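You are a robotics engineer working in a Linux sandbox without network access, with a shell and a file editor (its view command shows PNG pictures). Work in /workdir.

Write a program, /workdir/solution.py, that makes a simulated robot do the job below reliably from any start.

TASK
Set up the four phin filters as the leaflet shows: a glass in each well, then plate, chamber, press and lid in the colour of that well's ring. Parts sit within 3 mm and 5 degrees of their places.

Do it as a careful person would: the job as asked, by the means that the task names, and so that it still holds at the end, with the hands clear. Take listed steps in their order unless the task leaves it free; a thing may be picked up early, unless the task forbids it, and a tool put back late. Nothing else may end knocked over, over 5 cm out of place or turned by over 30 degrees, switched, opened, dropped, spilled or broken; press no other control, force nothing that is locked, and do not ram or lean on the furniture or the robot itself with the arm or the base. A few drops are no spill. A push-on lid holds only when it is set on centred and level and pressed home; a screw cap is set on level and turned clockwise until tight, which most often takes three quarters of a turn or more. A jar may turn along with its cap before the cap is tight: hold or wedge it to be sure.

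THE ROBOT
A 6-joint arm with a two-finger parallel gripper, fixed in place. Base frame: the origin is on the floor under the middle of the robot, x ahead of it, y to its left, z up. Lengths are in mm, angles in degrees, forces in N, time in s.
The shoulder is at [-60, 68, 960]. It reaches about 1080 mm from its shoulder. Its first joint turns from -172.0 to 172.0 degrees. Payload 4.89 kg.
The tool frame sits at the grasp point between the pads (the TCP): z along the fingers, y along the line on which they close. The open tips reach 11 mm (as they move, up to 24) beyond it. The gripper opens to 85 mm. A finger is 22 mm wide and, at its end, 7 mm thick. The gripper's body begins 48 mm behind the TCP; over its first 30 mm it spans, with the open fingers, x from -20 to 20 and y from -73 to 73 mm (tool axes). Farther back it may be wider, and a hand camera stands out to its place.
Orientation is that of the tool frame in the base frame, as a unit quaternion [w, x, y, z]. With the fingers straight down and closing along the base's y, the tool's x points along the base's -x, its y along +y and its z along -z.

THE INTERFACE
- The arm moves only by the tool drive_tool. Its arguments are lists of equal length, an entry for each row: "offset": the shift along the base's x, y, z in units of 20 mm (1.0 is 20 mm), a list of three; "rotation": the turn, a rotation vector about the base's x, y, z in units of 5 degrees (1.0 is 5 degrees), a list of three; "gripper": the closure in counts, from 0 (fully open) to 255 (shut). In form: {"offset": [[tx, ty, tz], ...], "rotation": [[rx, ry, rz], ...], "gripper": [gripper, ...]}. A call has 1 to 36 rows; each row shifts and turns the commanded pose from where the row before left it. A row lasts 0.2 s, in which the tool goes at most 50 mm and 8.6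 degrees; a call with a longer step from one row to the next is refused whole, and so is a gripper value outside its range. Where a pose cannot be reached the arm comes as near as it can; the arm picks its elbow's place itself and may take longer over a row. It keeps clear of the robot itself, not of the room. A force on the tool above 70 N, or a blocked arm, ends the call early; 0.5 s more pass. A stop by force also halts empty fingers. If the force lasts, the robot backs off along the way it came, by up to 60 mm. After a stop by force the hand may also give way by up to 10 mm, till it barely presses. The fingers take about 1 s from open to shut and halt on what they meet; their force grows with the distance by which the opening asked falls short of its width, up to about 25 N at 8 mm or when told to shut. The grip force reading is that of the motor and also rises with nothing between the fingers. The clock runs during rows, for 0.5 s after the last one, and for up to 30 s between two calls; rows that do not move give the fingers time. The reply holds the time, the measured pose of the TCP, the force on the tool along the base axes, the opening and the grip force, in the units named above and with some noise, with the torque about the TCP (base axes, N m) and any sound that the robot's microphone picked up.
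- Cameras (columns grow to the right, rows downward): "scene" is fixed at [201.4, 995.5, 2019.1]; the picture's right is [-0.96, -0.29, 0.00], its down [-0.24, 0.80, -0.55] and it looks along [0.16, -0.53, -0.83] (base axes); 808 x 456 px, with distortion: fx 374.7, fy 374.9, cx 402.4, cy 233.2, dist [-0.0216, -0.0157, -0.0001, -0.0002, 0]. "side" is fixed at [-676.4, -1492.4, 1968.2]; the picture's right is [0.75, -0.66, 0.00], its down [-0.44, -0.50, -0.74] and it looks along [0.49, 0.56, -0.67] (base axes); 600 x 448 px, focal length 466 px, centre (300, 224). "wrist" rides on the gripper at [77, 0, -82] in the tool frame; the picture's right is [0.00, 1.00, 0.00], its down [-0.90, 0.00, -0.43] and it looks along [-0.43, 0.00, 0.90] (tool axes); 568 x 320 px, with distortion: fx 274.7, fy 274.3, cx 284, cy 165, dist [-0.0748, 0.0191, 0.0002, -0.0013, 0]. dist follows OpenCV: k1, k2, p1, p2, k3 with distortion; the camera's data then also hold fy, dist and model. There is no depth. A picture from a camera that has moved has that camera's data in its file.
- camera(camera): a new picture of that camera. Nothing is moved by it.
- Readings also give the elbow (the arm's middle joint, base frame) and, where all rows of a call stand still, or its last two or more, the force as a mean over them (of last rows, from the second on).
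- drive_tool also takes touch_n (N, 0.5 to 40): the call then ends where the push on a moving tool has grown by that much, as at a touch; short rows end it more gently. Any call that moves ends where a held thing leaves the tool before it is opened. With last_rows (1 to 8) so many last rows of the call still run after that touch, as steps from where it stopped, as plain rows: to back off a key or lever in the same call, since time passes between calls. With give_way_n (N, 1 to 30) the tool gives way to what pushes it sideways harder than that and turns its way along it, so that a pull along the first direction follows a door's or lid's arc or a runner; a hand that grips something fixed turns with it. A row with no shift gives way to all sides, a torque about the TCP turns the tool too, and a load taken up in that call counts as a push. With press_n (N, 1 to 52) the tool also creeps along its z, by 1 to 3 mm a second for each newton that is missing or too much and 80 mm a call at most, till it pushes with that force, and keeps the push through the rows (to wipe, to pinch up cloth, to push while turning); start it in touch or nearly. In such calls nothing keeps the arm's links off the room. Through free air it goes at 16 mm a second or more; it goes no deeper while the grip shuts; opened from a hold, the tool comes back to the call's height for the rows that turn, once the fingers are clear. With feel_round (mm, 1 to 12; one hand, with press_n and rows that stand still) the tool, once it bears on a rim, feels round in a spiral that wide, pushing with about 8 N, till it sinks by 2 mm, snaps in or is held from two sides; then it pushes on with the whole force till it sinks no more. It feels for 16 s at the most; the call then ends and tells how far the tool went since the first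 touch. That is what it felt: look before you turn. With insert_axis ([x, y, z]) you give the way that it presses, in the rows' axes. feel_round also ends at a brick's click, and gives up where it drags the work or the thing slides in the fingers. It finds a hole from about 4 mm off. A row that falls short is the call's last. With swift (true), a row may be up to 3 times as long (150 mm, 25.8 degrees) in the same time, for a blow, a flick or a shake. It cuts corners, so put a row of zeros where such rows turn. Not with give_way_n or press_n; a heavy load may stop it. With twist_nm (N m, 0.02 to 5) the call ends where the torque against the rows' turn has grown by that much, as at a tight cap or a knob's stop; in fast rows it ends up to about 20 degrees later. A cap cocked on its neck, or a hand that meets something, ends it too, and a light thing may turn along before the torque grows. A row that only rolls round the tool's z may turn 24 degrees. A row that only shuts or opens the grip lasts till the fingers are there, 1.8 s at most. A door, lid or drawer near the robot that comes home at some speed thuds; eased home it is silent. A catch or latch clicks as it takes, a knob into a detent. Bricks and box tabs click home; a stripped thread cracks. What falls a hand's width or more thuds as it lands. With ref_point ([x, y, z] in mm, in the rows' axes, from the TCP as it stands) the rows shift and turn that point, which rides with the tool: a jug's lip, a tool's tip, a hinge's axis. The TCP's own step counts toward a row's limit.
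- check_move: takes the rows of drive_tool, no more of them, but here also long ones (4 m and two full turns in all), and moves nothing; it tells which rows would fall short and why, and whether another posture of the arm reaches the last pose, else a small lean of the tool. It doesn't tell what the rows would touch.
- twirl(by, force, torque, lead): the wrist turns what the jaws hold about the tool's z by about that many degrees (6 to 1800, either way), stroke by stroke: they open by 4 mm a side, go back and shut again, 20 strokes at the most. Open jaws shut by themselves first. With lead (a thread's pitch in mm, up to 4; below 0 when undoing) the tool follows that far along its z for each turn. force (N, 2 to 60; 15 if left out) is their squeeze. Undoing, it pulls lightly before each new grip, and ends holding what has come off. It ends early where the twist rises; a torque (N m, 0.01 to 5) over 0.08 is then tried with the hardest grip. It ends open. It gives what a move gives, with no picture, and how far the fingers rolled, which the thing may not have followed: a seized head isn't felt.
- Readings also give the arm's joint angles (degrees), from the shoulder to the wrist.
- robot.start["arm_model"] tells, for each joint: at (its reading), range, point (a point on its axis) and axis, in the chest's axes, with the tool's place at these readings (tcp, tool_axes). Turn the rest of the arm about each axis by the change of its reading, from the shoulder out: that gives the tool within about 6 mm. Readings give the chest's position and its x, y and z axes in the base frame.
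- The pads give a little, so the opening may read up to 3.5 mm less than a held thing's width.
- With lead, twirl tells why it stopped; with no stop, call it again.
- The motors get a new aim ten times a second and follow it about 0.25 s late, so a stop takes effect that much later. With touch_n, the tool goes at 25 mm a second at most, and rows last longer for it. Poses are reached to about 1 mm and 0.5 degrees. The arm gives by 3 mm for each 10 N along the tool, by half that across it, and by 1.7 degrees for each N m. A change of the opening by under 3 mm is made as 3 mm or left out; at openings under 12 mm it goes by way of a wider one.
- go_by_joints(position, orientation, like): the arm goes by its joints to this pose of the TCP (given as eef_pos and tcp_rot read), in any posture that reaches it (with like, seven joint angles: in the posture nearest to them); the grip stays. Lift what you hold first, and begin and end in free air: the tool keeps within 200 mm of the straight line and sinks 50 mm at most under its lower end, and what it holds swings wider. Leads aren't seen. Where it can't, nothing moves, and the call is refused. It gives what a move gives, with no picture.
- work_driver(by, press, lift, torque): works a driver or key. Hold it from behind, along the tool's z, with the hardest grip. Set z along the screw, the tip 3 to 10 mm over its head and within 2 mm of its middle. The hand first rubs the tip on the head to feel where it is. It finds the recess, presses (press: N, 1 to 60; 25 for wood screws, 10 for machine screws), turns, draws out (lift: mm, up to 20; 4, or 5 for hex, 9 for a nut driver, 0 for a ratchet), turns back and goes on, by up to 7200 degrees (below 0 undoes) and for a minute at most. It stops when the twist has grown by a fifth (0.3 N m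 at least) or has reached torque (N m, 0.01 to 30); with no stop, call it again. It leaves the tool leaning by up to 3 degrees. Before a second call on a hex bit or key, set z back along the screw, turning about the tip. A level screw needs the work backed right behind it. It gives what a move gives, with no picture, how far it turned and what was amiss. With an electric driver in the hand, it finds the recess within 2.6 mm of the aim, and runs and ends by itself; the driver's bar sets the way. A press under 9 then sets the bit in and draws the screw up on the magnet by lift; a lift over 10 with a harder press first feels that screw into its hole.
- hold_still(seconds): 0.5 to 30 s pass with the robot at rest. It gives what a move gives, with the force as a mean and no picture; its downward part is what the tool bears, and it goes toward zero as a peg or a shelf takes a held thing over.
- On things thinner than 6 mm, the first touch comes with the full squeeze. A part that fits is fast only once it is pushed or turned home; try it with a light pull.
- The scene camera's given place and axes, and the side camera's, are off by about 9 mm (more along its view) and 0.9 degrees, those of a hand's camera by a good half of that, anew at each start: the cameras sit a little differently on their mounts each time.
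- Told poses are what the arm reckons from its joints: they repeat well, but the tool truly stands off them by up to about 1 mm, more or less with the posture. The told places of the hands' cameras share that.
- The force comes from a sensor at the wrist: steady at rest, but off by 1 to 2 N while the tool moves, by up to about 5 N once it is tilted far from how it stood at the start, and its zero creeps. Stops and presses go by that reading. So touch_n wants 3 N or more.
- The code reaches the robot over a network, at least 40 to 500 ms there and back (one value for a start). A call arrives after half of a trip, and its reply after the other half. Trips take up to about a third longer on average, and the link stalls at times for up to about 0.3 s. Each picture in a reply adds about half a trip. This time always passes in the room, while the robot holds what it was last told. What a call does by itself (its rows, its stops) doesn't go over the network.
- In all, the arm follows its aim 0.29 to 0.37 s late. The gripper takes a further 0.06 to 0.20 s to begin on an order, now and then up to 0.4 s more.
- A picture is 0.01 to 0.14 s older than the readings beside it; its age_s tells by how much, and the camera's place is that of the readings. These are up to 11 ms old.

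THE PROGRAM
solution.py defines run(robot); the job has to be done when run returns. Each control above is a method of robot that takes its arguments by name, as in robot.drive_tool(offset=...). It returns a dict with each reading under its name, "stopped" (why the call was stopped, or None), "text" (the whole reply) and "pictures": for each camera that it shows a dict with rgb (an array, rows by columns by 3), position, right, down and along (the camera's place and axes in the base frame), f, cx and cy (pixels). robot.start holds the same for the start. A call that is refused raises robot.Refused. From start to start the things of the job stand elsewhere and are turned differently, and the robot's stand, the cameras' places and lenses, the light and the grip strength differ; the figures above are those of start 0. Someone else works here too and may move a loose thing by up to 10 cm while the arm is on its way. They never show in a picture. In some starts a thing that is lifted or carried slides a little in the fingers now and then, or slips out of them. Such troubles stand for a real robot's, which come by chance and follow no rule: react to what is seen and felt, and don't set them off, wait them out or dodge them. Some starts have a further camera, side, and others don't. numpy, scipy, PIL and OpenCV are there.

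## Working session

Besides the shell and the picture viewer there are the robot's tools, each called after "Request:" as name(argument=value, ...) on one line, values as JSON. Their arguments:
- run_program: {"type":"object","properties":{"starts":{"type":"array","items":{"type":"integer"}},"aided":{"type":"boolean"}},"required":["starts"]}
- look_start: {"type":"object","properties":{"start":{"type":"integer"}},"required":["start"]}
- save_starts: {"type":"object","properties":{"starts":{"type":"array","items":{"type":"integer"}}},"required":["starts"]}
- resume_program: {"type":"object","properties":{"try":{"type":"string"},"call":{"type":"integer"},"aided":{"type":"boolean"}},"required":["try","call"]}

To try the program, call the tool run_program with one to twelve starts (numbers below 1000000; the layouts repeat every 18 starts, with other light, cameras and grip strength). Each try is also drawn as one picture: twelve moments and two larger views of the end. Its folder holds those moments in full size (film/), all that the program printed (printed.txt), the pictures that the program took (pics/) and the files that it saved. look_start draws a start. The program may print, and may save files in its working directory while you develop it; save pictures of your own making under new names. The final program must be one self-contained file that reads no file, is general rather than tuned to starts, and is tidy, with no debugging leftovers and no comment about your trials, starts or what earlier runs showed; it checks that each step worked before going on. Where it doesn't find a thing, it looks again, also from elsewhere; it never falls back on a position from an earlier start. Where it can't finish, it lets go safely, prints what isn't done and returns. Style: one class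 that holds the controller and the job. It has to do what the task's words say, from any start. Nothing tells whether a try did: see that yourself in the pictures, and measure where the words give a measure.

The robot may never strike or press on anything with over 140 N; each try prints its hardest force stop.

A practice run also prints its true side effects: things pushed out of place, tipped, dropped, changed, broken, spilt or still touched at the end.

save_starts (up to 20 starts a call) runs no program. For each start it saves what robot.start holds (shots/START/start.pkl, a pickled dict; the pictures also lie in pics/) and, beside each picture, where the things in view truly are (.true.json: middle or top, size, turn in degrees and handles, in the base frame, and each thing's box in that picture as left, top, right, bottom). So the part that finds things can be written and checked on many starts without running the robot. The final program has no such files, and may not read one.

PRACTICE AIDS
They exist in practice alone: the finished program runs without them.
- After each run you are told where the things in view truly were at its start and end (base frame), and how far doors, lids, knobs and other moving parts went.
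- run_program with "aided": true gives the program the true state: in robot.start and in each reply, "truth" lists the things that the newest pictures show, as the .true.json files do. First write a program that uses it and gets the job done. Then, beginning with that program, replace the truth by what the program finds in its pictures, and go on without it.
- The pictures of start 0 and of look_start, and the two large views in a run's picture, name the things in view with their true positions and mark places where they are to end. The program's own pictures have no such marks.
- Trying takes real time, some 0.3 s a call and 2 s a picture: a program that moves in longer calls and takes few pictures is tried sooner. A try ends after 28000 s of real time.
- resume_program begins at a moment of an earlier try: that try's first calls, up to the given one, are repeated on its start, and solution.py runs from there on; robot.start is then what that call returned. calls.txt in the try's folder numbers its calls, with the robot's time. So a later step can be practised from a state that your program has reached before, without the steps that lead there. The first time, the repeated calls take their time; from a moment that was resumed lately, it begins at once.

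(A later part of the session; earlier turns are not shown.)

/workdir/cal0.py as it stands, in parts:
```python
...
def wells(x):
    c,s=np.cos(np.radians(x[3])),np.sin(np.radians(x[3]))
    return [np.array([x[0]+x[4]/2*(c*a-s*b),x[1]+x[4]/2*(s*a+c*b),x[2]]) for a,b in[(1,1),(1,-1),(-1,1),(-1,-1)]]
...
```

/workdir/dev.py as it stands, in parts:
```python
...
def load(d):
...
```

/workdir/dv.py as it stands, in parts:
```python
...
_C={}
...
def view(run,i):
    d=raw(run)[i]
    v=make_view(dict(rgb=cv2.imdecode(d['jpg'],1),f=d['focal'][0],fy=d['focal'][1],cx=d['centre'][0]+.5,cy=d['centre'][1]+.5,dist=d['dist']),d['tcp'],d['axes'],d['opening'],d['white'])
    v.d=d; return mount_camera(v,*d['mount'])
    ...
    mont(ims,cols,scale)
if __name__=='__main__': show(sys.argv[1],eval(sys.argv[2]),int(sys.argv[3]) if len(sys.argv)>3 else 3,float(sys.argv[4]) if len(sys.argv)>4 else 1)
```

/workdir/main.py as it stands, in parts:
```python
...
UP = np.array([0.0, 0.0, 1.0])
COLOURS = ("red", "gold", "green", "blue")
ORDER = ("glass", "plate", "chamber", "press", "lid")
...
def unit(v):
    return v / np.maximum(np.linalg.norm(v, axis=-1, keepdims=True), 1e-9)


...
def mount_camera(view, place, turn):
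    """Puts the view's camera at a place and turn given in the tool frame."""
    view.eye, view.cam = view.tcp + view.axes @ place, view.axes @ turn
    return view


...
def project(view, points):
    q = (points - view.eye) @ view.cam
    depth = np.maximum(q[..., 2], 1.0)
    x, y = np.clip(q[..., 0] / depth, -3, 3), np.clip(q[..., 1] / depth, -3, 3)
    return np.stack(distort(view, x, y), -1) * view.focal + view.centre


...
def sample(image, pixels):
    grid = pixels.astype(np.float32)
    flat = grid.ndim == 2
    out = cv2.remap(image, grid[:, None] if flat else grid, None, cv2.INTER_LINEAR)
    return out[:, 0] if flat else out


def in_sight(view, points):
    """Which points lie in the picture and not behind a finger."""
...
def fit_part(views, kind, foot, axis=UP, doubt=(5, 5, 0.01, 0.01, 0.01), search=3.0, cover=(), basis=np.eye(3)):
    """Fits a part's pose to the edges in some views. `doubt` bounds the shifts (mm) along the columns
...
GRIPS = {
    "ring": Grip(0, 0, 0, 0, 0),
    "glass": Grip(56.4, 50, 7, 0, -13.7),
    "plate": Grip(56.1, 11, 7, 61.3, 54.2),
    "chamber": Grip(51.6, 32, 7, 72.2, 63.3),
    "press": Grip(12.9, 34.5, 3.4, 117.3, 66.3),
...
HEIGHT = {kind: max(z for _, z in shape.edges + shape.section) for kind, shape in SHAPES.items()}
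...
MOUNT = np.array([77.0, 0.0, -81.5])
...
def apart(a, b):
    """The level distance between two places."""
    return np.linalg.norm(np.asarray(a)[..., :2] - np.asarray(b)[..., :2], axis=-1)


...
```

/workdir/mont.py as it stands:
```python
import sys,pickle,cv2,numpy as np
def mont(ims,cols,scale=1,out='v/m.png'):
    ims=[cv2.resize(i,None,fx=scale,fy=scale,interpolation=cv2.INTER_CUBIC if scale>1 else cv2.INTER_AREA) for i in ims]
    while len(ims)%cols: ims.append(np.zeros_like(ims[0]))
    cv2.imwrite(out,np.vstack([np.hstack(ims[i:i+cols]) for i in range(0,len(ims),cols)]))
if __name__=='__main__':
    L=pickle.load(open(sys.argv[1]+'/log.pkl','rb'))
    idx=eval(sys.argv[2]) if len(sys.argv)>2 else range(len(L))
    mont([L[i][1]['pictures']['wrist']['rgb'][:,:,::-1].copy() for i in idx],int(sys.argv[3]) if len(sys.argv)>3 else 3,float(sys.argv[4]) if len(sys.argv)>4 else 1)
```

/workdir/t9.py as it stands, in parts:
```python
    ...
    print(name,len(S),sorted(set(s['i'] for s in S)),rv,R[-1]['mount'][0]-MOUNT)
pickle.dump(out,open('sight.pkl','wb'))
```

```bash
cd /workdir && cat > t10.py <<'E'
from dv import *
D=pickle.load(open('sight.pkl','rb'))
def bundle(d,use,sv=0.4,prior=0.4,square=True):
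    S=[s for s in d['S'] if use(s['i'])]
    ids=sorted(set(s['i'] for s in S)); vi=np.array([ids.index(s['i']) for s in S]); k=np.array([s['k'] for s in S])
    seen=np.array([s['seen'] for s in S]); tcp=np.array([s['tcp'] for s in S]); ax=np.array([s['axes'] for s in S])
    w0=np.array([d['wells'][c] for c in COLOURS]); sight=unit(seen)
    def un(x): return x[:3],Rotation.from_rotvec(x[3:6],degrees=True).as_matrix()@d['told'],np.c_[x[7:15].reshape(4,2),np.full(4,x[6])],x[15:].reshape(-1,3)
    def raw_(x):
        p,T,w,o=un(x)
        return (np.einsum('ni,nij->nj',w[k]-tcp-o[vi],ax)-p)@T-seen
    def f(x):
        m=raw_(x); al=(m*sight).sum(1,keepdims=True)
        return np.r_[((m-al*sight)/0.12).ravel(),al.ravel()/1.0,x[15:]/sv,x[3:6]/prior]
    x0=np.r_[MOUNT,0,0,0,w0[0,2],w0[:,:2].ravel(),np.zeros(3*len(ids))]
    r=least_squares(f,x0,loss='soft_l1',f_scale=1.5)
    p,T,w,o=un(r.x); m=raw_(r.x); al=(m*sight).sum(1,keepdims=True)
    cov=np.linalg.inv(r.jac.T@r.jac)
    return Record(p=p,T=T,w=w,o=o,rv=r.x[3:6],sd=np.sqrt(np.diag(cov))[:9],lat=np.sqrt(((m-al*sight)**2).sum(1).mean()/2),al=al.ravel(),ids=ids)
def true_wells(car,w):
    a=np.radians(car['yaw']); R=np.array([[np.cos(a),-np.sin(a)],[np.sin(a),np.cos(a)]])
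    c=np.array([(1,1),(1,-1),(-1,-1),(-1,1)])*52.1@R.T+car['centre'][:2]
    return c[[np.argmin(apart(c,x)) for x in w]]
def yawerr(w,tw):
    a=w[:,:2]-w[:,:2].mean(0); b=tw-tw.mean(0)
    return np.degrees((b[:,0]*a[:,1]-b[:,1]*a[:,0]).sum()/(b*b).sum())
if __name__=='__main__':
  for n,d in D.items():
    w0=np.array([d['wells'][c] for c in COLOURS]); tw=true_wells(d['car'],w0)
    rv0=Rotation.from_matrix(d['mount'][1]@d['told'].T).as_rotvec(degrees=True)
    print(n,'old',rv0,'yawerr %.2f'%yawerr(w0,tw),(w0[:,:2]-tw).mean(0))
    for nm,use in (('cal',lambda i:-7<i<0),('+sv',lambda i:i<4),('all',lambda i:i<25)):
        b=bundle(d,use)
        print('     ',nm,b.rv,b.p-MOUNT,'yawerr %.2f'%yawerr(b.w,tw),(b.w[:,:2]-tw).mean(0),'z %.2f'%b.w[0,2],'lat %.2f al %.2f±%.2f off %.2f'%(b.lat,b.al.mean(),b.al.std(),b.o.std()),b.sd[3:6],'pitch %.2f'%np.sort([apart(a,c) for a,c in combinations(b.w,2)])[:4].mean())
E
python3 t10.py
```

```text
009_start1/ old [-0.24 -0.01 -0.05] yawerr 0.82 [-0.44  0.19]
      cal [-0.21  0.01  0.15] [-0.28 -1.07  7.38] yawerr 0.63 [-0.45  0.19] z 756.47 lat 0.02 al 0.00±0.51 off 0.10 [0.09 0.09 0.29] pitch 104.18
      +sv [-0.25  0.01  0.4 ] [-0.26 -0.81  7.58] yawerr 0.38 [-0.41  0.19] z 756.34 lat 0.02 al -0.18±0.71 off 0.15 [0.05 0.07 0.06] pitch 104.15
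      all [-0.23  0.01  0.44] [-0.47 -0.68  8.06] yawerr 0.35 [-0.44  0.21] z 756.04 lat 0.02 al -0.24±0.68 off 0.14 [0.04 0.06 0.04] pitch 104.08
009_start2/ old [-0.89 -0.15 -0.78] yawerr 0.38 [-0.49  0.26]
      cal [-0.9  -0.13 -0.2 ] [-0.13 -4.74  3.14] yawerr -0.19 [-0.46  0.25] z 755.76 lat 0.02 al -0.00±0.43 off 0.09 [0.09 0.09 0.29] pitch 104.21
      +sv [-0.87 -0.12 -0.37] [-0.21 -4.85  3.37] yawerr -0.02 [-0.4   0.24] z 755.58 lat 0.02 al -0.14±0.52 off 0.14 [0.05 0.08 0.06] pitch 104.18
      all [-0.86 -0.13 -0.38] [-0.24 -4.86  3.62] yawerr -0.00 [-0.4   0.25] z 755.41 lat 0.02 al -0.14±0.51 off 0.12 [0.04 0.07 0.05] pitch 104.15
009_start3/ old [0.05 0.68 0.52] yawerr -0.09 [-0.16 -0.21]
      cal [0.06 0.56 0.26] [ 4.96 -1.54 -3.12] yawerr 0.15 [-0.14 -0.24] z 756.35 lat 0.02 al -0.00±0.47 off 0.10 [0.09 0.09 0.3 ] pitch 104.20
      +sv [0.02 0.58 0.47] [ 4.96 -1.34 -3.08] yawerr -0.06 [-0.14 -0.24] z 756.30 lat 0.02 al -0.12±0.59 off 0.12 [0.05 0.07 0.06] pitch 104.19
      all [0.03 0.59 0.48] [ 4.78 -1.29 -2.77] yawerr -0.06 [-0.15 -0.25] z 756.05 lat 0.02 al -0.12±0.57 off 0.10 [0.04 0.06 0.05] pitch 104.14
009_start4/ old [-0.54 -0.35 -0.22] yawerr 0.33 [-0.62  0.74]
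      cal [-0.4  -0.33 -0.18] [ 1.03 -2.31  2.94] yawerr 0.32 [-0.61  0.72] z 755.60 lat 0.03 al 0.03±0.59 off 0.13 [0.09 0.09 0.29] pitch 104.16
      +sv [-0.35 -0.33 -0.  ] [ 1.06 -1.84  3.05] yawerr 0.16 [-0.6   0.72] z 755.56 lat 0.04 al -0.10±0.80 off 0.15 [0.05 0.07 0.06] pitch 104.13
      all [-0.34 -0.34  0.  ] [ 1.13 -1.79  2.98] yawerr 0.16 [-0.61  0.71] z 755.77 lat 0.03 al -0.09±0.77 off 0.14 [0.05 0.07 0.05] pitch 104.11
009_start5/ old [-0.08  0.47 -0.1 ] yawerr 0.45 [-0.53  0.17]
      cal [-0.04  0.44  0.01] [ 1.27 -4.07 -1.69] yawerr 0.35 [-0.54  0.14] z 756.70 lat 0.02 al 0.01±0.53 off 0.11 [0.09 0.09 0.28] pitch 104.27
      +sv [-0.03  0.47  0.18] [ 1.17 -3.7  -1.46] yawerr 0.19 [-0.48  0.14] z 756.45 lat 0.02 al -0.11±0.63 off 0.15 [0.05 0.08 0.08] pitch 104.24
      all [-0.01  0.46  0.16] [ 1.04 -3.7  -0.9 ] yawerr 0.20 [-0.47  0.17] z 756.08 lat 0.02 al -0.19±0.58 off 0.16 [0.05 0.06 0.05] pitch 104.20
009_start6/ old [ 0.13  0.95 -0.43] yawerr 0.11 [0.21 1.29]
      cal [ 0.04  0.8  -0.08] [-1.71  1.97  1.71] yawerr -0.25 [0.18 1.32] z 756.28 lat 0.03 al -0.02±0.59 off 0.15 [0.09 0.09 0.29] pitch 104.17
      +sv [ 0.17  0.79 -0.14] [-1.63  2.37  1.8 ] yawerr -0.16 [0.25 1.33] z 755.99 lat 0.04 al -0.03±0.71 off 0.17 [0.05 0.08 0.06] pitch 104.20
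      all [ 0.17  0.82 -0.13] [-1.86  2.43  2.09] yawerr -0.17 [0.25 1.3 ] z 755.71 lat 0.03 al -0.03±0.65 off 0.16 [0.05 0.07 0.05] pitch 104.18
010_start10/ old [ 0.03 -0.32 -0.05] yawerr 0.21 [-0.44  0.03]
      cal [-0.04 -0.29  0.08] [-2.42  5.02  7.64] yawerr 0.07 [-0.43  0.03] z 756.25 lat 0.02 al -0.01±0.48 off 0.09 [0.09 0.09 0.29] pitch 104.14
      +sv [-0.09 -0.31  0.09] [-2.3   4.82  7.49] yawerr 0.05 [-0.47 -0.03] z 756.44 lat 0.02 al -0.19±0.74 off 0.17 [0.04 0.07 0.06] pitch 104.14
      all [-0.09 -0.31  0.08] [-2.33  4.79  7.61] yawerr 0.05 [-0.49 -0.01] z 756.40 lat 0.02 al -0.17±0.72 off 0.14 [0.04 0.06 0.05] pitch 104.12
010_start11/ old [ 0.19  0.42 -0.41] yawerr 0.34 [-0.71 -0.05]
      cal [ 0.17  0.35 -0.06] [-3.33  0.12  5.27] yawerr -0.01 [-0.72 -0.07] z 756.02 lat 0.02 al -0.00±0.51 off 0.09 [0.09 0.09 0.29] pitch 104.18
      +sv [ 0.13  0.35 -0.15] [-3.31 -0.12  5.25] yawerr 0.07 [-0.75 -0.1 ] z 756.21 lat 0.03 al -0.19±0.60 off 0.18 [0.05 0.08 0.06] pitch 104.13
      all [ 0.15  0.35 -0.15] [-3.49 -0.09  5.74] yawerr 0.07 [-0.77 -0.06] z 755.89 lat 0.03 al -0.24±0.58 off 0.15 [0.04 0.07 0.04] pitch 104.06
010_start12/ old [-0.29 -0.38  0.84] yawerr -0.22 [0.15 0.13]
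      cal [-0.25 -0.31  0.22] [ 3.83 -4.25 -2.86] yawerr 0.39 [0.18 0.17] z 756.36 lat 0.02 al 0.00±0.45 off 0.06 [0.09 0.09 0.3 ] pitch 104.16
      +sv [-0.31 -0.31  0.36] [ 3.84 -4.23 -2.67] yawerr 0.24 [0.23 0.18] z 756.18 lat 0.02 al -0.13±0.61 off 0.12 [0.05 0.07 0.06] pitch 104.15
      all [-0.3  -0.3   0.37] [ 3.79 -4.15 -2.66] yawerr 0.23 [0.23 0.16] z 756.16 lat 0.02 al -0.12±0.59 off 0.11 [0.04 0.06 0.05] pitch 104.15
010_start13/ old [-0.19  0.22  0.33] yawerr 0.00 [ 0.76 -1.28]
      cal [-0.15  0.15  0.15] [-1.79 -5.06  3.68] yawerr 0.18 [ 0.78 -1.28] z 756.04 lat 0.02 al 0.00±0.42 off 0.11 [0.09 0.09 0.29] pitch 104.24
      +sv [-0.2   0.14  0.17] [-1.76 -5.22  3.72] yawerr 0.15 [ 0.77 -1.28] z 756.05 lat 0.03 al -0.17±0.57 off 0.14 [0.05 0.07 0.06] pitch 104.20
      all [-0.19  0.16  0.17] [-1.98 -5.24  4.15] yawerr 0.16 [ 0.75 -1.25] z 755.66 lat 0.02 al -0.19±0.53 off 0.14 [0.05 0.07 0.05] pitch 104.16
010_start14/ old [ 0.04  0.09 -0.24] yawerr 0.67 [-0.96  0.73]
      cal [-0.    0.1   0.04] [-0.69 -2.88  4.75] yawerr 0.38 [-0.97  0.73] z 756.30 lat 0.02 al 0.01±0.47 off 0.06 [0.09 0.09 0.29] pitch 104.19
      +sv [0.03 0.13 0.21] [-0.82 -2.43  4.64] yawerr 0.22 [-1.    0.68] z 756.48 lat 0.03 al -0.16±0.65 off 0.14 [0.04 0.06 0.05] pitch 104.15
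      all [0.04 0.14 0.22] [-1.01 -2.38  5.1 ] yawerr 0.22 [-0.99  0.65] z 756.07 lat 0.03 al -0.13±0.64 off 0.12 [0.04 0.06 0.04] pitch 104.12
010_start15/ old [-0.22 -0.34  0.02] yawerr 0.24 [-0.18 -0.74]
      cal [-0.24 -0.24 -0.21] [ 5.11 -0.57 -5.33] yawerr 0.46 [-0.18 -0.74] z 755.95 lat 0.03 al 0.01±0.52 off 0.12 [0.09 0.09 0.29] pitch 104.16
      +sv [-0.26 -0.25 -0.08] [ 5.08 -0.4  -5.05] yawerr 0.33 [-0.14 -0.76] z 755.89 lat 0.03 al -0.27±0.75 off 0.19 [0.04 0.06 0.04] pitch 104.08
      all [-0.25 -0.24 -0.08] [ 5.   -0.37 -5.02] yawerr 0.33 [-0.18 -0.75] z 755.90 lat 0.03 al -0.27±0.68 off 0.17 [0.04 0.05 0.04] pitch 104.06
010_start16/ old [ 0.28  0.61 -0.08] yawerr -0.33 [ 0.57 -0.15]
      cal [ 0.22  0.46 -0.01] [ 2.21  0.32 -2.56] yawerr -0.41 [ 0.55 -0.16] z 755.71 lat 0.02 al 0.02±0.46 off 0.10 [0.09 0.09 0.28] pitch 104.23
      +sv [0.3  0.48 0.03] [ 2.08  0.66 -2.1 ] yawerr -0.44 [ 0.65 -0.12] z 755.30 lat 0.05 al -0.19±0.60 off 0.19 [0.05 0.08 0.06] pitch 104.19
      all [0.32 0.5  0.05] [ 1.89  0.76 -1.7 ] yawerr -0.45 [ 0.63 -0.1 ] z 755.11 lat 0.04 al -0.24±0.60 off 0.15 [0.04 0.07 0.04] pitch 104.12
010_start17/ old [ 0.16  0.34 -0.33] yawerr 0.88 [-0.02  0.23]
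      cal [ 0.12  0.29 -0.  ] [-8.17 -1.58  2.26] yawerr 0.56 [-0.03  0.21] z 756.84 lat 0.03 al 0.00±0.48 off 0.12 [0.09 0.09 0.29] pitch 104.21
      +sv [0.2  0.36 0.19] [-8.47 -0.94  2.47] yawerr 0.39 [0.06 0.24] z 756.50 lat 0.04 al -0.10±0.78 off 0.18 [0.06 0.06 0.07] pitch 104.22
      all [0.22 0.36 0.18] [-8.65 -0.93  2.92] yawerr 0.40 [0.01 0.27] z 756.22 lat 0.04 al -0.13±0.75 off 0.15 [0.05 0.06 0.05] pitch 104.16
010_start18/ old [ 0.63 -0.11 -0.54] yawerr 0.50 [-0.42  0.87]
      cal [ 0.47 -0.06 -0.09] [-4.89 -0.2  -4.06] yawerr 0.02 [-0.39  0.82] z 756.56 lat 0.02 al 0.00±0.48 off 0.08 [0.09 0.09 0.29] pitch 104.18
      +sv [ 0.55 -0.06 -0.3 ] [-4.87 -0.2  -3.97] yawerr 0.24 [-0.37  0.84] z 756.47 lat 0.02 al -0.07±0.63 off 0.10 [0.05 0.07 0.06] pitch 104.18
      all [ 0.55 -0.06 -0.31] [-5.01 -0.2  -3.58] yawerr 0.25 [-0.37  0.84] z 756.17 lat 0.02 al -0.09±0.58 off 0.11 [0.05 0.06 0.04] pitch 104.15
010_start7/ old [-0.21 -0.54  0.24] yawerr -0.54 [-0.47  0.11]
      cal [-0.24 -0.45  0.01] [-2.76 -1.79 -5.42] yawerr -0.31 [-0.49  0.15] z 755.93 lat 0.01 al -0.01±0.51 off 0.07 [0.09 0.09 0.28] pitch 104.18
      +sv [-0.27 -0.47  0.01] [-2.69 -1.86 -5.52] yawerr -0.33 [-0.52  0.06] z 756.15 lat 0.02 al -0.13±0.56 off 0.13 [0.05 0.07 0.06] pitch 104.15
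      all [-0.25 -0.49  0.01] [-2.68 -1.8  -5.29] yawerr -0.32 [-0.53  0.06] z 756.11 lat 0.02 al -0.13±0.55 off 0.12 [0.05 0.06 0.05] pitch 104.12
010_start8/ old [-0.41  0.26  0.67] yawerr -0.74 [ 0.54 -0.59]
      cal [-0.16  0.26  0.06] [-1.09  0.96  5.79] yawerr -0.09 [ 0.53 -0.63] z 756.53 lat 0.02 al 0.00±0.48 off 0.14 [0.09 0.09 0.28] pitch 104.16
      +sv [-0.13  0.29 -0.11] [-1.23  0.83  5.89] yawerr 0.09 [ 0.55 -0.64] z 756.43 lat 0.02 al -0.09±0.59 off 0.13 [0.05 0.06 0.06] pitch 104.13
      all [-0.13  0.3  -0.12] [-1.27  0.72  5.92] yawerr 0.10 [ 0.47 -0.59] z 756.40 lat 0.02 al -0.11±0.58 off 0.14 [0.04 0.05 0.04] pitch 104.12
010_start9/ old [ 0.21  0.03 -0.29] yawerr 0.28 [0.24 0.22]
      cal [ 0.13 -0.01 -0.08] [ 5.34  0.72 -9.63] yawerr 0.06 [0.23 0.22] z 756.75 lat 0.02 al -0.01±0.54 off 0.10 [0.09 0.09 0.28] pitch 104.12
      +sv [ 0.15 -0.02 -0.04] [ 5.42  0.86 -9.64] yawerr 0.03 [0.21 0.22] z 756.78 lat 0.02 al -0.14±0.77 off 0.13 [0.05 0.07 0.06] pitch 104.11
      all [ 0.17 -0.02 -0.04] [ 5.3   0.9  -9.31] yawerr 0.03 [0.22 0.23] z 756.56 lat 0.02 al -0.17±0.71 off 0.12 [0.04 0.06 0.04] pitch 104.07
```

```bash
cd /workdir && cat > t11.py <<'E'
from t10 import *
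import dv,re
rows=[]
for n,d in D.items():
    b=bundle(d,lambda i:i<4); wells=dict(zip(COLOURS,b.w))
    dv._C.clear(); dv._C[n]=pickle.load(open('runs/'+n+'views.pkl','rb'))
    for l in open('runs/'+n+'log.txt'):
        m=re.match(r'\s*[\d.]+ p(\d+) layer (\w+) (\w+) d',l)
        if not m or m[3]=='ring': continue
        i,c,kind=int(m[1]),m[2],m[3]
        v=view(n,i); mount_camera(v,b.p,b.T)
        seat=wells[c]+GRIPS[kind].seat*UP
        cover=(("chamber",wells[c]+GRIPS["chamber"].seat*UP),) if kind=='press' else ()
        T=[np.array(t['centre']) for t in v.d['truth'] or [] if kind in t['name'] and apart(t['centre'],seat)<8]
        fs=[fit_part([v],kind,seat,doubt=dd,search=4,cover=cover) for dd in ((4,4,1.5,2,2),(4,4,.2,.2,.2))]
        rows.append(dict(n=n,i=i,c=c,kind=kind,fs=fs,seat=seat,true=T[0] if T else None,ax=v.axes,held=v.d['held'] is not None,eye=v.eye))
pickle.dump(rows,open('layers.pkl','wb'))
E
python3 t11.py; cat > t12.py <<'E'
from dv import *
rows=pickle.load(open('layers.pkl','rb'))
off={}
for n in set(r['n'] for r in rows):
    e=[(r['fs'][1].foot-r['true'])[:2] for r in rows if r['n']==n and r['true'] is not None and r['kind']!='press']
    off[n]=np.mean(e,0)
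print({k:v.round(1).tolist() for k,v in off.items()})
for kind in ORDER:
  for j in (0,1):
    E=[];Z=[];W=[]
    for r in rows:
        if r['kind']!=kind or r['fs'][j].score<.5: continue
        f=r['fs'][j]; u=unit((r['eye']-r['seat'])[:2]*0+r['ax'][:2,0]); w=np.array([-u[1],u[0]])
        Z.append(f.foot[2]-r['seat'][2]); W.append(apart(f.foot+f.axis*HEIGHT[kind]/2,r['seat']))
        if r['true'] is None: continue
        e=(f.foot+f.axis*HEIGHT[kind]/2-r['true'])[:2]-off[r['n']]; E.append((e@u,e@w))
    E=np.array(E); print(kind,j,len(E),'bias',E.mean(0),'sd',E.std(0),'max',np.abs(E).max(0),'z %.2f±%.2f'%(np.mean(Z),np.std(Z)),'off axis',np.percentile(W,[50,90,100]))
E
python3 t12.py
```

```text
{'009_start3/': [-0.1, -0.3], '010_start16/': [-0.1, -0.5], '010_start9/': [-0.4, -0.0], '010_start18/': [-0.7, 1.0], '010_start17/': [-0.1, -0.1], '009_start4/': [-0.6, 0.4], '009_start6/': [0.1, 1.2], '010_start11/': [-0.5, -0.3], '010_start7/': [-0.2, -0.3], '010_start15/': [0.1, -1.0], '009_start2/': [-0.2, -0.3], '010_start12/': [0.4, -0.0], '009_start5/': [-0.2, -0.1], '010_start10/': [-0.5, -0.1], '010_start14/': [-0.6, 0.1], '010_start8/': [0.4, -0.2], '009_start1/': [-0.4, -0.3], '010_start13/': [0.3, -1.0]}
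glass 0 90 bias [-0.02  0.04] sd [0.38 0.36] max [0.96 0.81] z -0.48±0.36 off axis [0.8  1.47 2.07]
glass 1 90 bias [0.1  0.19] sd [0.31 0.3 ] max [0.8  0.96] z -0.06±0.05 off axis [0.76 1.51 1.88]
plate 0 86 bias [ 0.08 -0.08] sd [0.36 0.3 ] max [1.3  0.74] z 0.27±0.65 off axis [0.71 1.41 2.66]
plate 1 86 bias [ 0.06 -0.08] sd [0.35 0.3 ] max [1.12 0.73] z 0.09±0.13 off axis [0.75 1.42 2.58]
chamber 0 126 bias [0.2  0.03] sd [0.32 0.33] max [0.96 0.98] z 0.37±0.21 off axis [0.77 1.31 2.98]
chamber 1 126 bias [-0.01 -0.07] sd [0.27 0.29] max [0.74 0.74] z 0.04±0.04 off axis [0.68 1.25 3.06]
press 0 42 bias [-0.29  0.01] sd [0.72 0.48] max [2.03 1.31] z 0.28±0.71 off axis [1.35 2.37 3.51]
press 1 41 bias [-0.4  -0.19] sd [0.51 0.4 ] max [2.14 0.94] z 0.01±0.02 off axis [1.25 2.7  3.55]
lid 0 42 bias [-0.01 -0.1 ] sd [0.32 0.29] max [0.91 0.73] z 0.38±0.38 off axis [0.88 1.39 3.03]
lid 1 42 bias [-0.06 -0.1 ] sd [0.3  0.29] max [0.97 0.72] z 0.04±0.03 off axis [0.83 1.37 3.05]
```

```bash
cd /workdir && python3 dv.py 010_start9 "[13,14,23,24,25,27]" 3 0.9; python3 - <<'E'
from dv import *
for i in (13,14,15,23,24,25,26,27):
    v=view('010_start9',i)
    print(i,v.opening,[((np.array(t['centre'])-v.tcp)@v.axes,t['tilt']) for t in v.d['truth'] if 'glass' in t['name'] and apart(t['centre'],v.tcp)<30])
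E
sed -n 40,75p runs/010_start9/calls.txt | cut -c1-150
```

```text
13 73.3 []
14 54.7 []
15 54.7 []
23 73.0 [(array([-0.23, -0.42, 32.1 ]), 0)]
24 56.6 [(array([-0.22, -2.08, 51.6 ]), 3)]
25 56.6 [(array([-0.45, -1.44, 51.3 ]), 3)]
26 56.6 [(array([-0.08, -1.64, 51.1 ]), 3)]
27 56.6 [(array([-0.19, -1.55, 51.42]), 3)]
40 104.9 s drive_tool
41 107.3 s drive_tool
42 108.6 s drive_tool
43 110.7 s drive_tool
44 112.0 s drive_tool
45 115.2 s drive_tool
46 115.3 s camera
47 116.3 s drive_tool
48 120.0 s drive_tool
49 120.1 s camera
50 123.3 s drive_tool
51 124.5 s drive_tool
52 128.2 s drive_tool
53 128.3 s camera
54 130.5 s drive_tool
55 132.8 s drive_tool
56 138.2 s drive_tool
57 138.3 s camera
58 143.1 s drive_tool
59 143.2 s camera
60 144.7 s drive_tool
61 147.1 s drive_tool
62 148.2 s drive_tool
63 150.3 s drive_tool
64 151.8 s drive_tool
65 154.9 s drive_tool
66 154.9 s camera
67 156.0 s drive_tool
68 159.3 s drive_tool
69 159.4 s camera
70 162.5 s drive_tool
71 163.8 s drive_tool
72 167.4 s drive_tool
73 167.5 s camera
74 169.7 s drive_tool
75 171.9 s drive_tool
```

View /workdir/v/m.png

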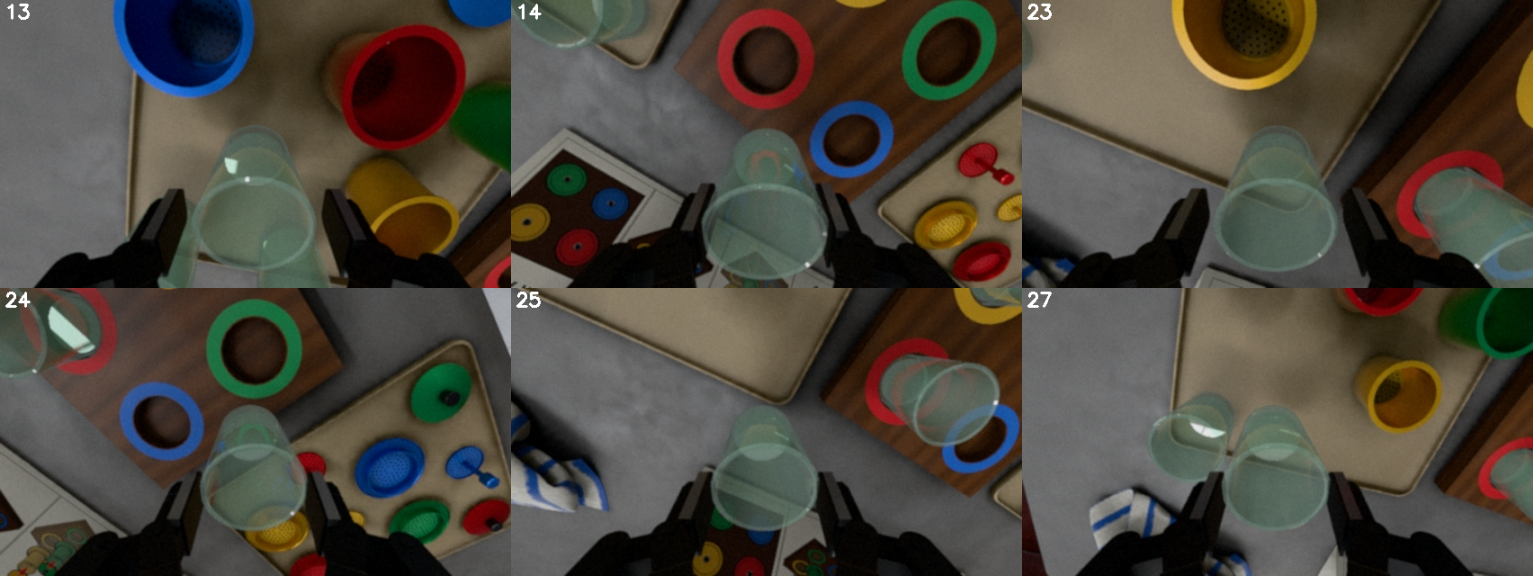

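```bash
cd /workdir && cat > t8.py <<'E'
from dv import *
import sys,glob
for run in sorted(glob.glob('runs/009*')+glob.glob('runs/010*')):
    R=pickle.load(open(run+'/views.pkl','rb'))
    last={};ch=[]
    for i,d in enumerate(R):
        for t in d['truth'] or []:
            n=t['name']; s=np.array(t['centre'])
            if 'glass' in n:
                if s[2]<773 and not any(apart(s,o)<4 for o in last.get(n,[])):
                    last.setdefault(n,[]).append(s)
                    if i>12: ch.append((i,n,s))
                continue
            if t['foot_top_z'][0]>736: continue
            if n in last and apart(last[n][1],s)>3: ch.append((last[n][0],i,round(d['t']),n,last[n][1],s))
            last[n]=(i,s)
    print(run,ch)
E
python3 t8.py | cut -c1-400; grep -c scan runs/009_start*/log.txt runs/010_start*/log.txt | tr '\n' ' '; sed -n 1,22p runs/010_start10/log.txt | cut -c1-200
```

```text
runs/009_start1 []
runs/009_start2 []
runs/009_start3 []
runs/009_start4 []
runs/009_start5 []
runs/009_start6 [(22, 'phin glass', array([588., 241., 764.]))]
runs/010_start10 []
runs/010_start11 []
runs/010_start12 []
runs/010_start13 []
runs/010_start14 []
runs/010_start15 []
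runs/010_start16 []
runs/010_start17 [(28, 'phin glass', array([687., 223., 772.]))]
runs/010_start18 [(22, 'phin glass', array([613., 190., 772.]))]
runs/010_start7 []
runs/010_start8 [(57, 60, 465, 'gold phin chamber', array([543., 279., 761.]), array([464., 745., 761.]))]
runs/010_start9 [(28, 'phin glass', array([583., 133., 772.]))]
runs/009_start1/log.txt:26 runs/009_start2/log.txt:24 runs/009_start3/log.txt:30 runs/009_start4/log.txt:26 runs/009_start5/log.txt:29 runs/009_start6/log.txt:38 runs/010_start10/log.txt:26 runs/010_start11/log.txt:26 runs/010_start12/log.txt:26 runs/010_start13/log.txt:26 runs/010_start14/log.txt:26 runs/010_start15/log.txt:6 runs/010_start16/log.txt:9 runs/010_start17/log.txt:8 runs/010_start18/log.txt:28 runs/010_start7/log.txt:27 runs/010_start8/log.txt:23 runs/010_start9/log.txt:23 cal True [ 74.7   5.1 -73.9] {'red': array([554.7, 476.8, 756.2]), 'gold': array([562.4, 372.9, 756.2]), 'green': array([458.4, 365.3, 756.2]), 'blue': array([450.8, 469.2, 756.2])}
  43.2 p7 scan 2.1s 6 bl-li(381,191)0.97 go-li(375,93)0.94 bl-ch(447,40)0.93 gr-ch(457,236)0.86 go-ch(528,183)0.83 re-ch(452,139)0.82
  48.7 p8 scan 2.1s 7 go-li(374,94)0.99 bl-li(380,192)0.92 gr-ch(456,237)0.89 bl-ch(445,41)0.88 re-ch(451,138)0.87 -gl(522,85)0.82
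  56.5 p9 scan 2.1s 16 gr-li(383,592)0.97 re-li(370,789)0.94 re-pr(530,600)0.86 gr-pl(448,745)0.77 go-pr(525,700)0.74 gr-pr(518,800)0.71 bl-pl(455,645)0.71 go-pl(600,655)0.71 bl-pr(376,690)0.65
  62.0 p10 scan 2.3s 17 re-li(370,787)0.98 gr-li(384,591)0.92 go-pr(525,699)0.85 bl-pr(377,690)0.81 gr-pr(518,799)0.76 gr-pl(449,744)0.76 bl-pl(455,645)0.73 re-pl(595,754)0.71
  72.1 p11 scan 1.7s 18 re-ch(451,138)0.93 go-ch(528,183)0.86 -gl(523,85)0.85 -gl(600,130)0.81 gr-ch(457,237)0.78
  80.0 p12 at None glass d [-1.1  5.8 -0.9] lean 0.0 sc 0.10 sh 0.95 0
  85.2 p13 scan 1.7s 19 re-ch(451,139)0.92 go-ch(528,183)0.85 -gl(525,44)0.80 -gl(600,130)0.80 gr-ch(457,237)0.77
  90.5 p14 scan 1.7s 20 go-ch(528,184)0.94 re-ch(451,139)0.87 -gl(594,32)0.82 -gl(525,44)0.75
  98.4 p15 at None glass d [0.1 0.2 0.5] lean 0.0 sc 0.81 sh 0.89 0
 109.1 p16 layer red ring d [-0.2 -0.3 -0.3] lean 0.7 sc 0.99 sh 1.00 1.0
 109.1 p16 held None glass [-0.2 -0.4 69.6] tilt [0.5 0.5] sc 0.73 w 55.2 moved 0.5 0.4 
 113.5 p17 held None glass [ 0.1 -0.5 69.5] tilt [0.2 0.5] sc 0.83 w 55.2 moved 0.3 0.2 
 117.9 p17 seat red miss 0.1 F [0.0, 0.2, 0.3] w 55.2
 125.9 p18 layer red glass d [ 0.1  0.1 -0.2] lean 0.5 sc 0.95 sh 1.00 0.3
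 125.9 p18 == install red 0 True
 132.3 p19 scan 1.8s 20 -gl(594,32)0.78 -gl(599,130)0.77 -gl(605,229)0.58
 140.5 p20 at None glass d [ 0.  -0.   0.5] lean 0.0 sc 0.81 sh 0.90 0
 151.0 p21 layer gold ring d [-0.5 -0.3  0.6] lean 0.7 sc 0.97 sh 1.00 1.0
 151.0 p21 held None glass [-0.3  0.1 70.1] tilt [0.4 0.1] sc 0.72 w 56.1 moved 0.2 0.2 true [ 0.1 -0.  -0. ]
 155.9 p22 held None glass [-0.4  0.2 70.2] tilt [ 0.4 -0. ] sc 0.78 w 56.1 moved 0.2 0.1 true [-0.3  0.1 -0.1]
 160.2 p22 seat gold miss -0.2 F [-0.1, 0.3, 0.3] w 56.1
```

```bash
cd /workdir && python3 - <<'E'
import cv2,glob
from mont import mont
ims=[]
for s in (1,2,4,7,8,13):
    f=sorted(glob.glob(f'shots/{s}/pics/*scene*.png')+glob.glob(f'shots/{s}/*scene*.png'))
    if not f: continue
    im=cv2.imread(f[0]); h,w=im.shape[:2]; ims.append(cv2.resize(im[60:400,100:600],None,fx=1,fy=1))
mont(ims,3,1.05)
E
ls shots | tr '\n' ' '; ls shots/1 shots/1/pics; cat mont.py
```

```text
0 1 10 11 12 13 14 15 16 17 2 3 4 5 6 7 8 9 shots/1:
pics
start.pkl

shots/1/pics:
000_scene.json
000_scene.png
000_scene.true.json
000_side.json
000_side.png
000_side.true.json
000_wrist.json
000_wrist.png
000_wrist.true.json
import sys,pickle,cv2,numpy as np
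def mont(ims,cols,scale=1,out='v/m.png'):
    ims=[cv2.resize(i,None,fx=scale,fy=scale,interpolation=cv2.INTER_CUBIC if scale>1 else cv2.INTER_AREA) for i in ims]
    while len(ims)%cols: ims.append(np.zeros_like(ims[0]))
    cv2.imwrite(out,np.vstack([np.hstack(ims[i:i+cols]) for i in range(0,len(ims),cols)]))
if __name__=='__main__':
    L=pickle.load(open(sys.argv[1]+'/log.pkl','rb'))
    idx=eval(sys.argv[2]) if len(sys.argv)>2 else range(len(L))
    mont([L[i][1]['pictures']['wrist']['rgb'][:,:,::-1].copy() for i in idx],int(sys.argv[3]) if len(sys.argv)>3 else 3,float(sys.argv[4]) if len(sys.argv)>4 else 1)
```

View /workdir/v/m.png

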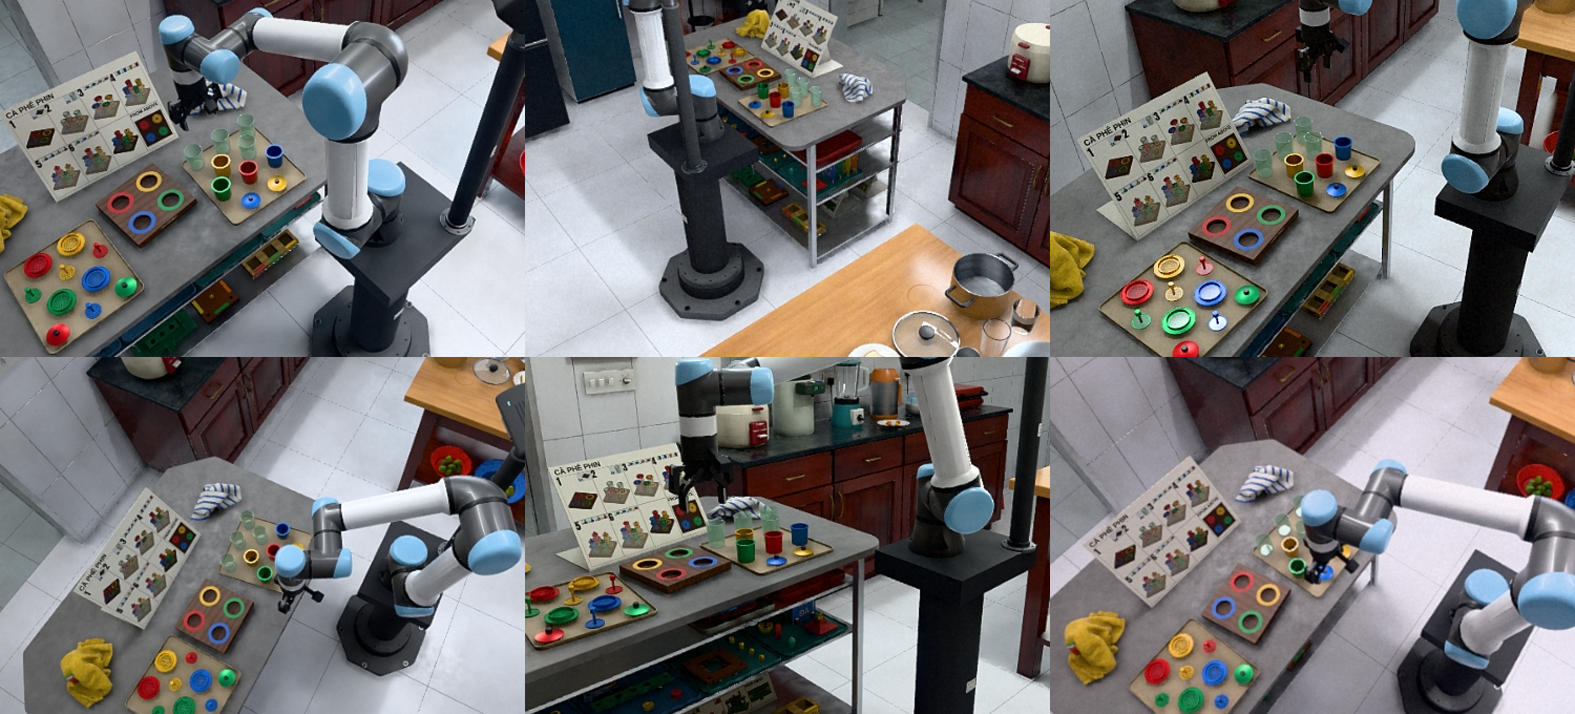

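```bash
cd /workdir && cat > t13.py <<'E'
from dv import *
import dv,glob
ims=[]
for run in sorted(glob.glob('runs/009*')+glob.glob('runs/010*')):
    R=pickle.load(open(run+'/views.pkl','rb')); dv._C.clear(); dv._C['x']=R
    mid=np.mean(list(R[-1]['wells'].values()),0)
    first=next(i for i,d in enumerate(R) if np.abs(d['mount'][0]-MOUNT).max()>1e-6)
    g=np.stack(np.meshgrid(mid[0]+np.arange(300,-300,-2.),mid[1]+np.arange(260,-260,-2.),[730.],indexing='ij'),-1)[:,:,0]
    out=np.zeros(g.shape,np.float32)
    for i in (first-7,first-1,first-3,first-5,first-2,first-4,first-6):
        v=view('x',i); mount_camera(v,*R[-1]['mount'])
        m=in_sight(v,g)
        if i==first-6: m&=g[...,0]>mid[0]-100
        out[m]=sample(v.rgb,project(v,g))[m]
    im=np.clip(out[...,::-1],0,255).astype(np.uint8).copy()
    for x in (-200,-150,150,200): cv2.line(im,(0,150-x//2),(260,150-x//2),(255,0,255),1)
    cv2.putText(im,run[9:],(3,290),0,.5,(0,255,255),1); ims.append(im)
mont(ims,6,1)
E
python3 t13.py
```

```text
(no output)
```

View /workdir/v/m.png

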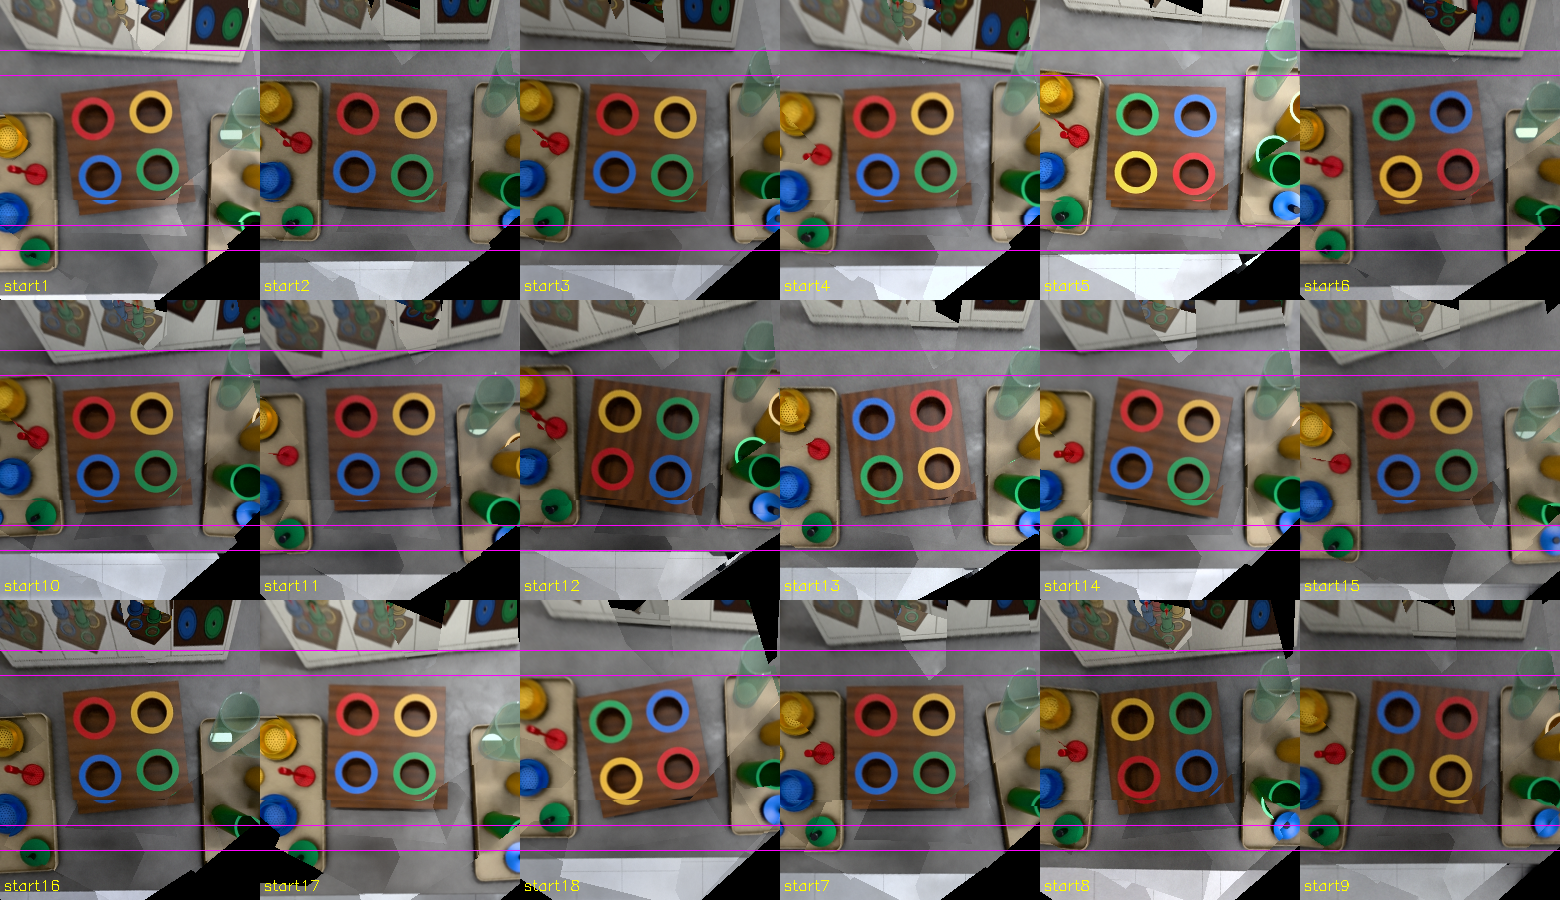

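```bash
cd /workdir && grep -h " held " runs/009_start*/log.txt runs/010_start*/log.txt -H | awk '{for(i=1;i<=NF;i++) if($i=="moved" && ($(i+1)>2.2 || $(i+2)>2)) print}' | cut -c1-170
cat > t14.py <<'E'
# in-hand fit biases against the place measured by touch-free geometry
from t10 import *
import dv,re
rows=[]
for n,d in D.items():
    b=bundle(d,lambda i:i<4); wells=dict(zip(COLOURS,b.w))
    dv._C.clear(); dv._C[n]=R=pickle.load(open('runs/'+n+'views.pkl','rb'))
    at=None
    for l in open('runs/'+n+'log.txt'):
        m=re.match(r'\s*[\d.]+ p(\d+) (at|held) (\w+) (\w+) ',l)
        if not m: continue
        i,kind=int(m[1]),m[4]
        v=view(n,i); mount_camera(v,b.p,b.T)
        if m[2]=='at':
            h=R[i+1]['held'] if i+1<len(R) else None
            if not h: at=None; continue
            g=v.tcp+v.axes@h['foot']; g[2]=b.w[0,2]-22
            f=fit_part([v],kind,g,doubt=(4,4,.01,.01,.01),search=5); ff=fit_part([v],kind,f.foot,doubt=(4,4,4,.01,.01),search=1)
            at=Record(foot=(f.foot-v.tcp)@v.axes,axis=UP@v.axes,dz=ff.foot[2]-f.foot[2],k=0); continue
        if at is None: continue
        foot=at.foot*(1,0,1)
        fs=[fit_part([v],kind,v.tcp+v.axes@foot,v.axes@at.axis,dd,s,basis=v.axes) for dd,s in (((.4,.4,.1,.4,.4),1),((4,.7,4,.7,5),3),((4,4,.01,.01,.01),3))]
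        rows.append(dict(n=n,i=i,kind=kind,dz=at.dz,y=at.foot[1],k=at.k,d=[np.r_[(f.foot-v.tcp)@v.axes-foot,np.degrees((f.axis@v.axes-at.axis)[:2]),f.score] for f in fs])); at.k+=1
pickle.dump(rows,open('held.pkl','wb'))
for kind in ORDER:
    Rr=[r for r in rows if r['kind']==kind]
    print(kind,len(Rr),'at dz %.2f±%.2f'%(np.median([r['dz'] for r in Rr]),np.std([r['dz'] for r in Rr])),'at y sd %.2f'%np.std([r['y'] for r in Rr]))
    for j in range(3):
        X=np.array([r['d'][j] for r in Rr]); print('   ',np.median(X,0),1.48*np.median(np.abs(X-np.median(X,0)),0),np.percentile(X[:,5],[2,10]))
E
python3 t14.py
```

```text
runs/009_start3/log.txt: 114.4 p14 held None glass [-0.7  1.2 64.5] tilt [ 0.5 -0.8] sc 0.73 w 54.7 moved 4.0 1.2 
runs/010_start12/log.txt: 150.8 p20 held None glass [-0.9 -0.  64.1] tilt [0.7 0.1] sc 0.75 w 54.8 moved 6.3 0.5 true [-0.3 -0.  -0.8]
runs/010_start14/log.txt: 706.1 p79 held gold press [ 4.5  0.7 56.8] tilt [-2.9 -1. ] sc 0.76 w 13.1 moved 3.2 2.3 true [ 1.   0.4 -1.8]
runs/010_start18/log.txt: 537.9 p65 held green chamber [-0.2  0.3 47.2] tilt [0.2 0.1] sc 0.84 w 50.0 moved 3.9 0.3 
runs/010_start18/log.txt: 711.4 p85 held green press [-20.7   0.3  51.8] tilt [25.7  0. ] sc 0.68 w 12.8 moved 3.5 0.4 
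runs/010_start8/log.txt: 604.8 p77 held green press [-18.8  -0.5  45.8] tilt [26.5  0.2] sc 0.60 w 12.2 moved 9.5 0.2 
runs/010_start9/log.txt:  98.5 p14 held None glass [-0.3  0.1 64.5] tilt [0.4 0.1] sc 0.74 w 54.7 moved 5.8 0.3 
runs/010_start9/log.txt: 177.6 p24 held None glass [ 2.6 -1.7 83.1] tilt [0.1 1.5] sc 0.48 w 56.6 moved 13.8 1.5 true [ 2.9  1.2 -6. ]
runs/010_start9/log.txt: 183.6 p25 held None glass [-17.    0.7  75.6] tilt [15.3 -0. ] sc 0.41 w 56.6 moved 17.9 15.6 true [ -4.9  -4.7 -11.9]
runs/010_start9/log.txt: 197.3 p26 held None glass [-16.9  -0.   75.7] tilt [15.2  0.5] sc 0.43 w 56.6 moved 17.9 15.5 true [ -6.1  -3.9 -11.5]
runs/010_start9/log.txt: 211.0 p27 held None glass [-6.2  0.5 74.1] tilt [ 8.9 -0.1] sc 0.43 w 56.6 moved 7.5 9.0 true [  0.4  -2.2 -14.4]
runs/010_start9/log.txt: 559.0 p70 held gold press [ 6.2 -0.2 54.7] tilt [-3.9  0.6] sc 0.78 w 12.9 moved 4.5 1.3 true [ 1.1  0.4 -4.2]
glass 134 at dz -0.04±0.19 at y sd 0.47
    [-0.01  0.08  0.05  0.2  -0.01  0.77] [0.2  0.36 0.05 0.13 0.23 0.06] [0.19 0.67]
    [-0.28  0.11  0.19  0.33 -0.09  0.78] [0.33 0.38 0.21 0.22 0.22 0.05] [0.28 0.69]
    [0.3  0.08 0.   0.   0.   0.74] [0.1  0.3  0.   0.   0.   0.06] [0.24 0.63]
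plate 114 at dz 0.28±0.25 at y sd 0.49
    [ 0.19  0.   -0.02 -0.    0.11  0.67] [0.15 0.16 0.04 0.2  0.17 0.04] [0.57 0.6 ]
    [ 0.45  0.   -0.25 -0.2   0.15  0.68] [0.27 0.16 0.4  0.24 0.25 0.04] [0.59 0.61]
    [ 0.19  0.03 -0.    0.    0.    0.66] [0.16 0.16 0.   0.   0.   0.04] [0.51 0.59]
chamber 114 at dz 0.17±0.18 at y sd 0.44
    [0.18 0.07 0.03 0.   0.01 0.84] [0.11 0.2  0.06 0.14 0.1  0.05] [0.7  0.77]
    [0.18 0.06 0.07 0.   0.02 0.85] [0.2  0.19 0.23 0.16 0.12 0.04] [0.75 0.78]
    [0.22 0.06 0.   0.   0.   0.83] [0.07 0.2  0.   0.   0.   0.04] [0.67 0.75]
press 121 at dz 1.56±0.91 at y sd 0.47
    [ 0.24  0.06 -0.02 -0.28 -0.02  0.68] [0.29 0.31 0.01 0.22 0.25 0.05] [0.54 0.59]
    [ 1.02  0.04 -1.85  0.4  -0.02  0.73] [0.5  0.39 0.76 0.62 0.41 0.06] [0.59 0.64]
    [ 0.12  0.05 -0.   -0.   -0.    0.65] [0.23 0.26 0.   0.   0.   0.07] [0.49 0.56]
lid 110 at dz 0.40±0.30 at y sd 0.40
    [ 0.01 -0.03 -0.01  0.14  0.12  0.79] [0.09 0.13 0.03 0.09 0.08 0.03] [0.7  0.74]
    [ 0.04 -0.04 -0.15  0.3   0.25  0.81] [0.18 0.12 0.29 0.19 0.18 0.03] [0.74 0.76]
    [ 0.03 -0.02 -0.    0.    0.    0.79] [0.09 0.14 0.   0.   0.   0.04] [0.69 0.73]
```

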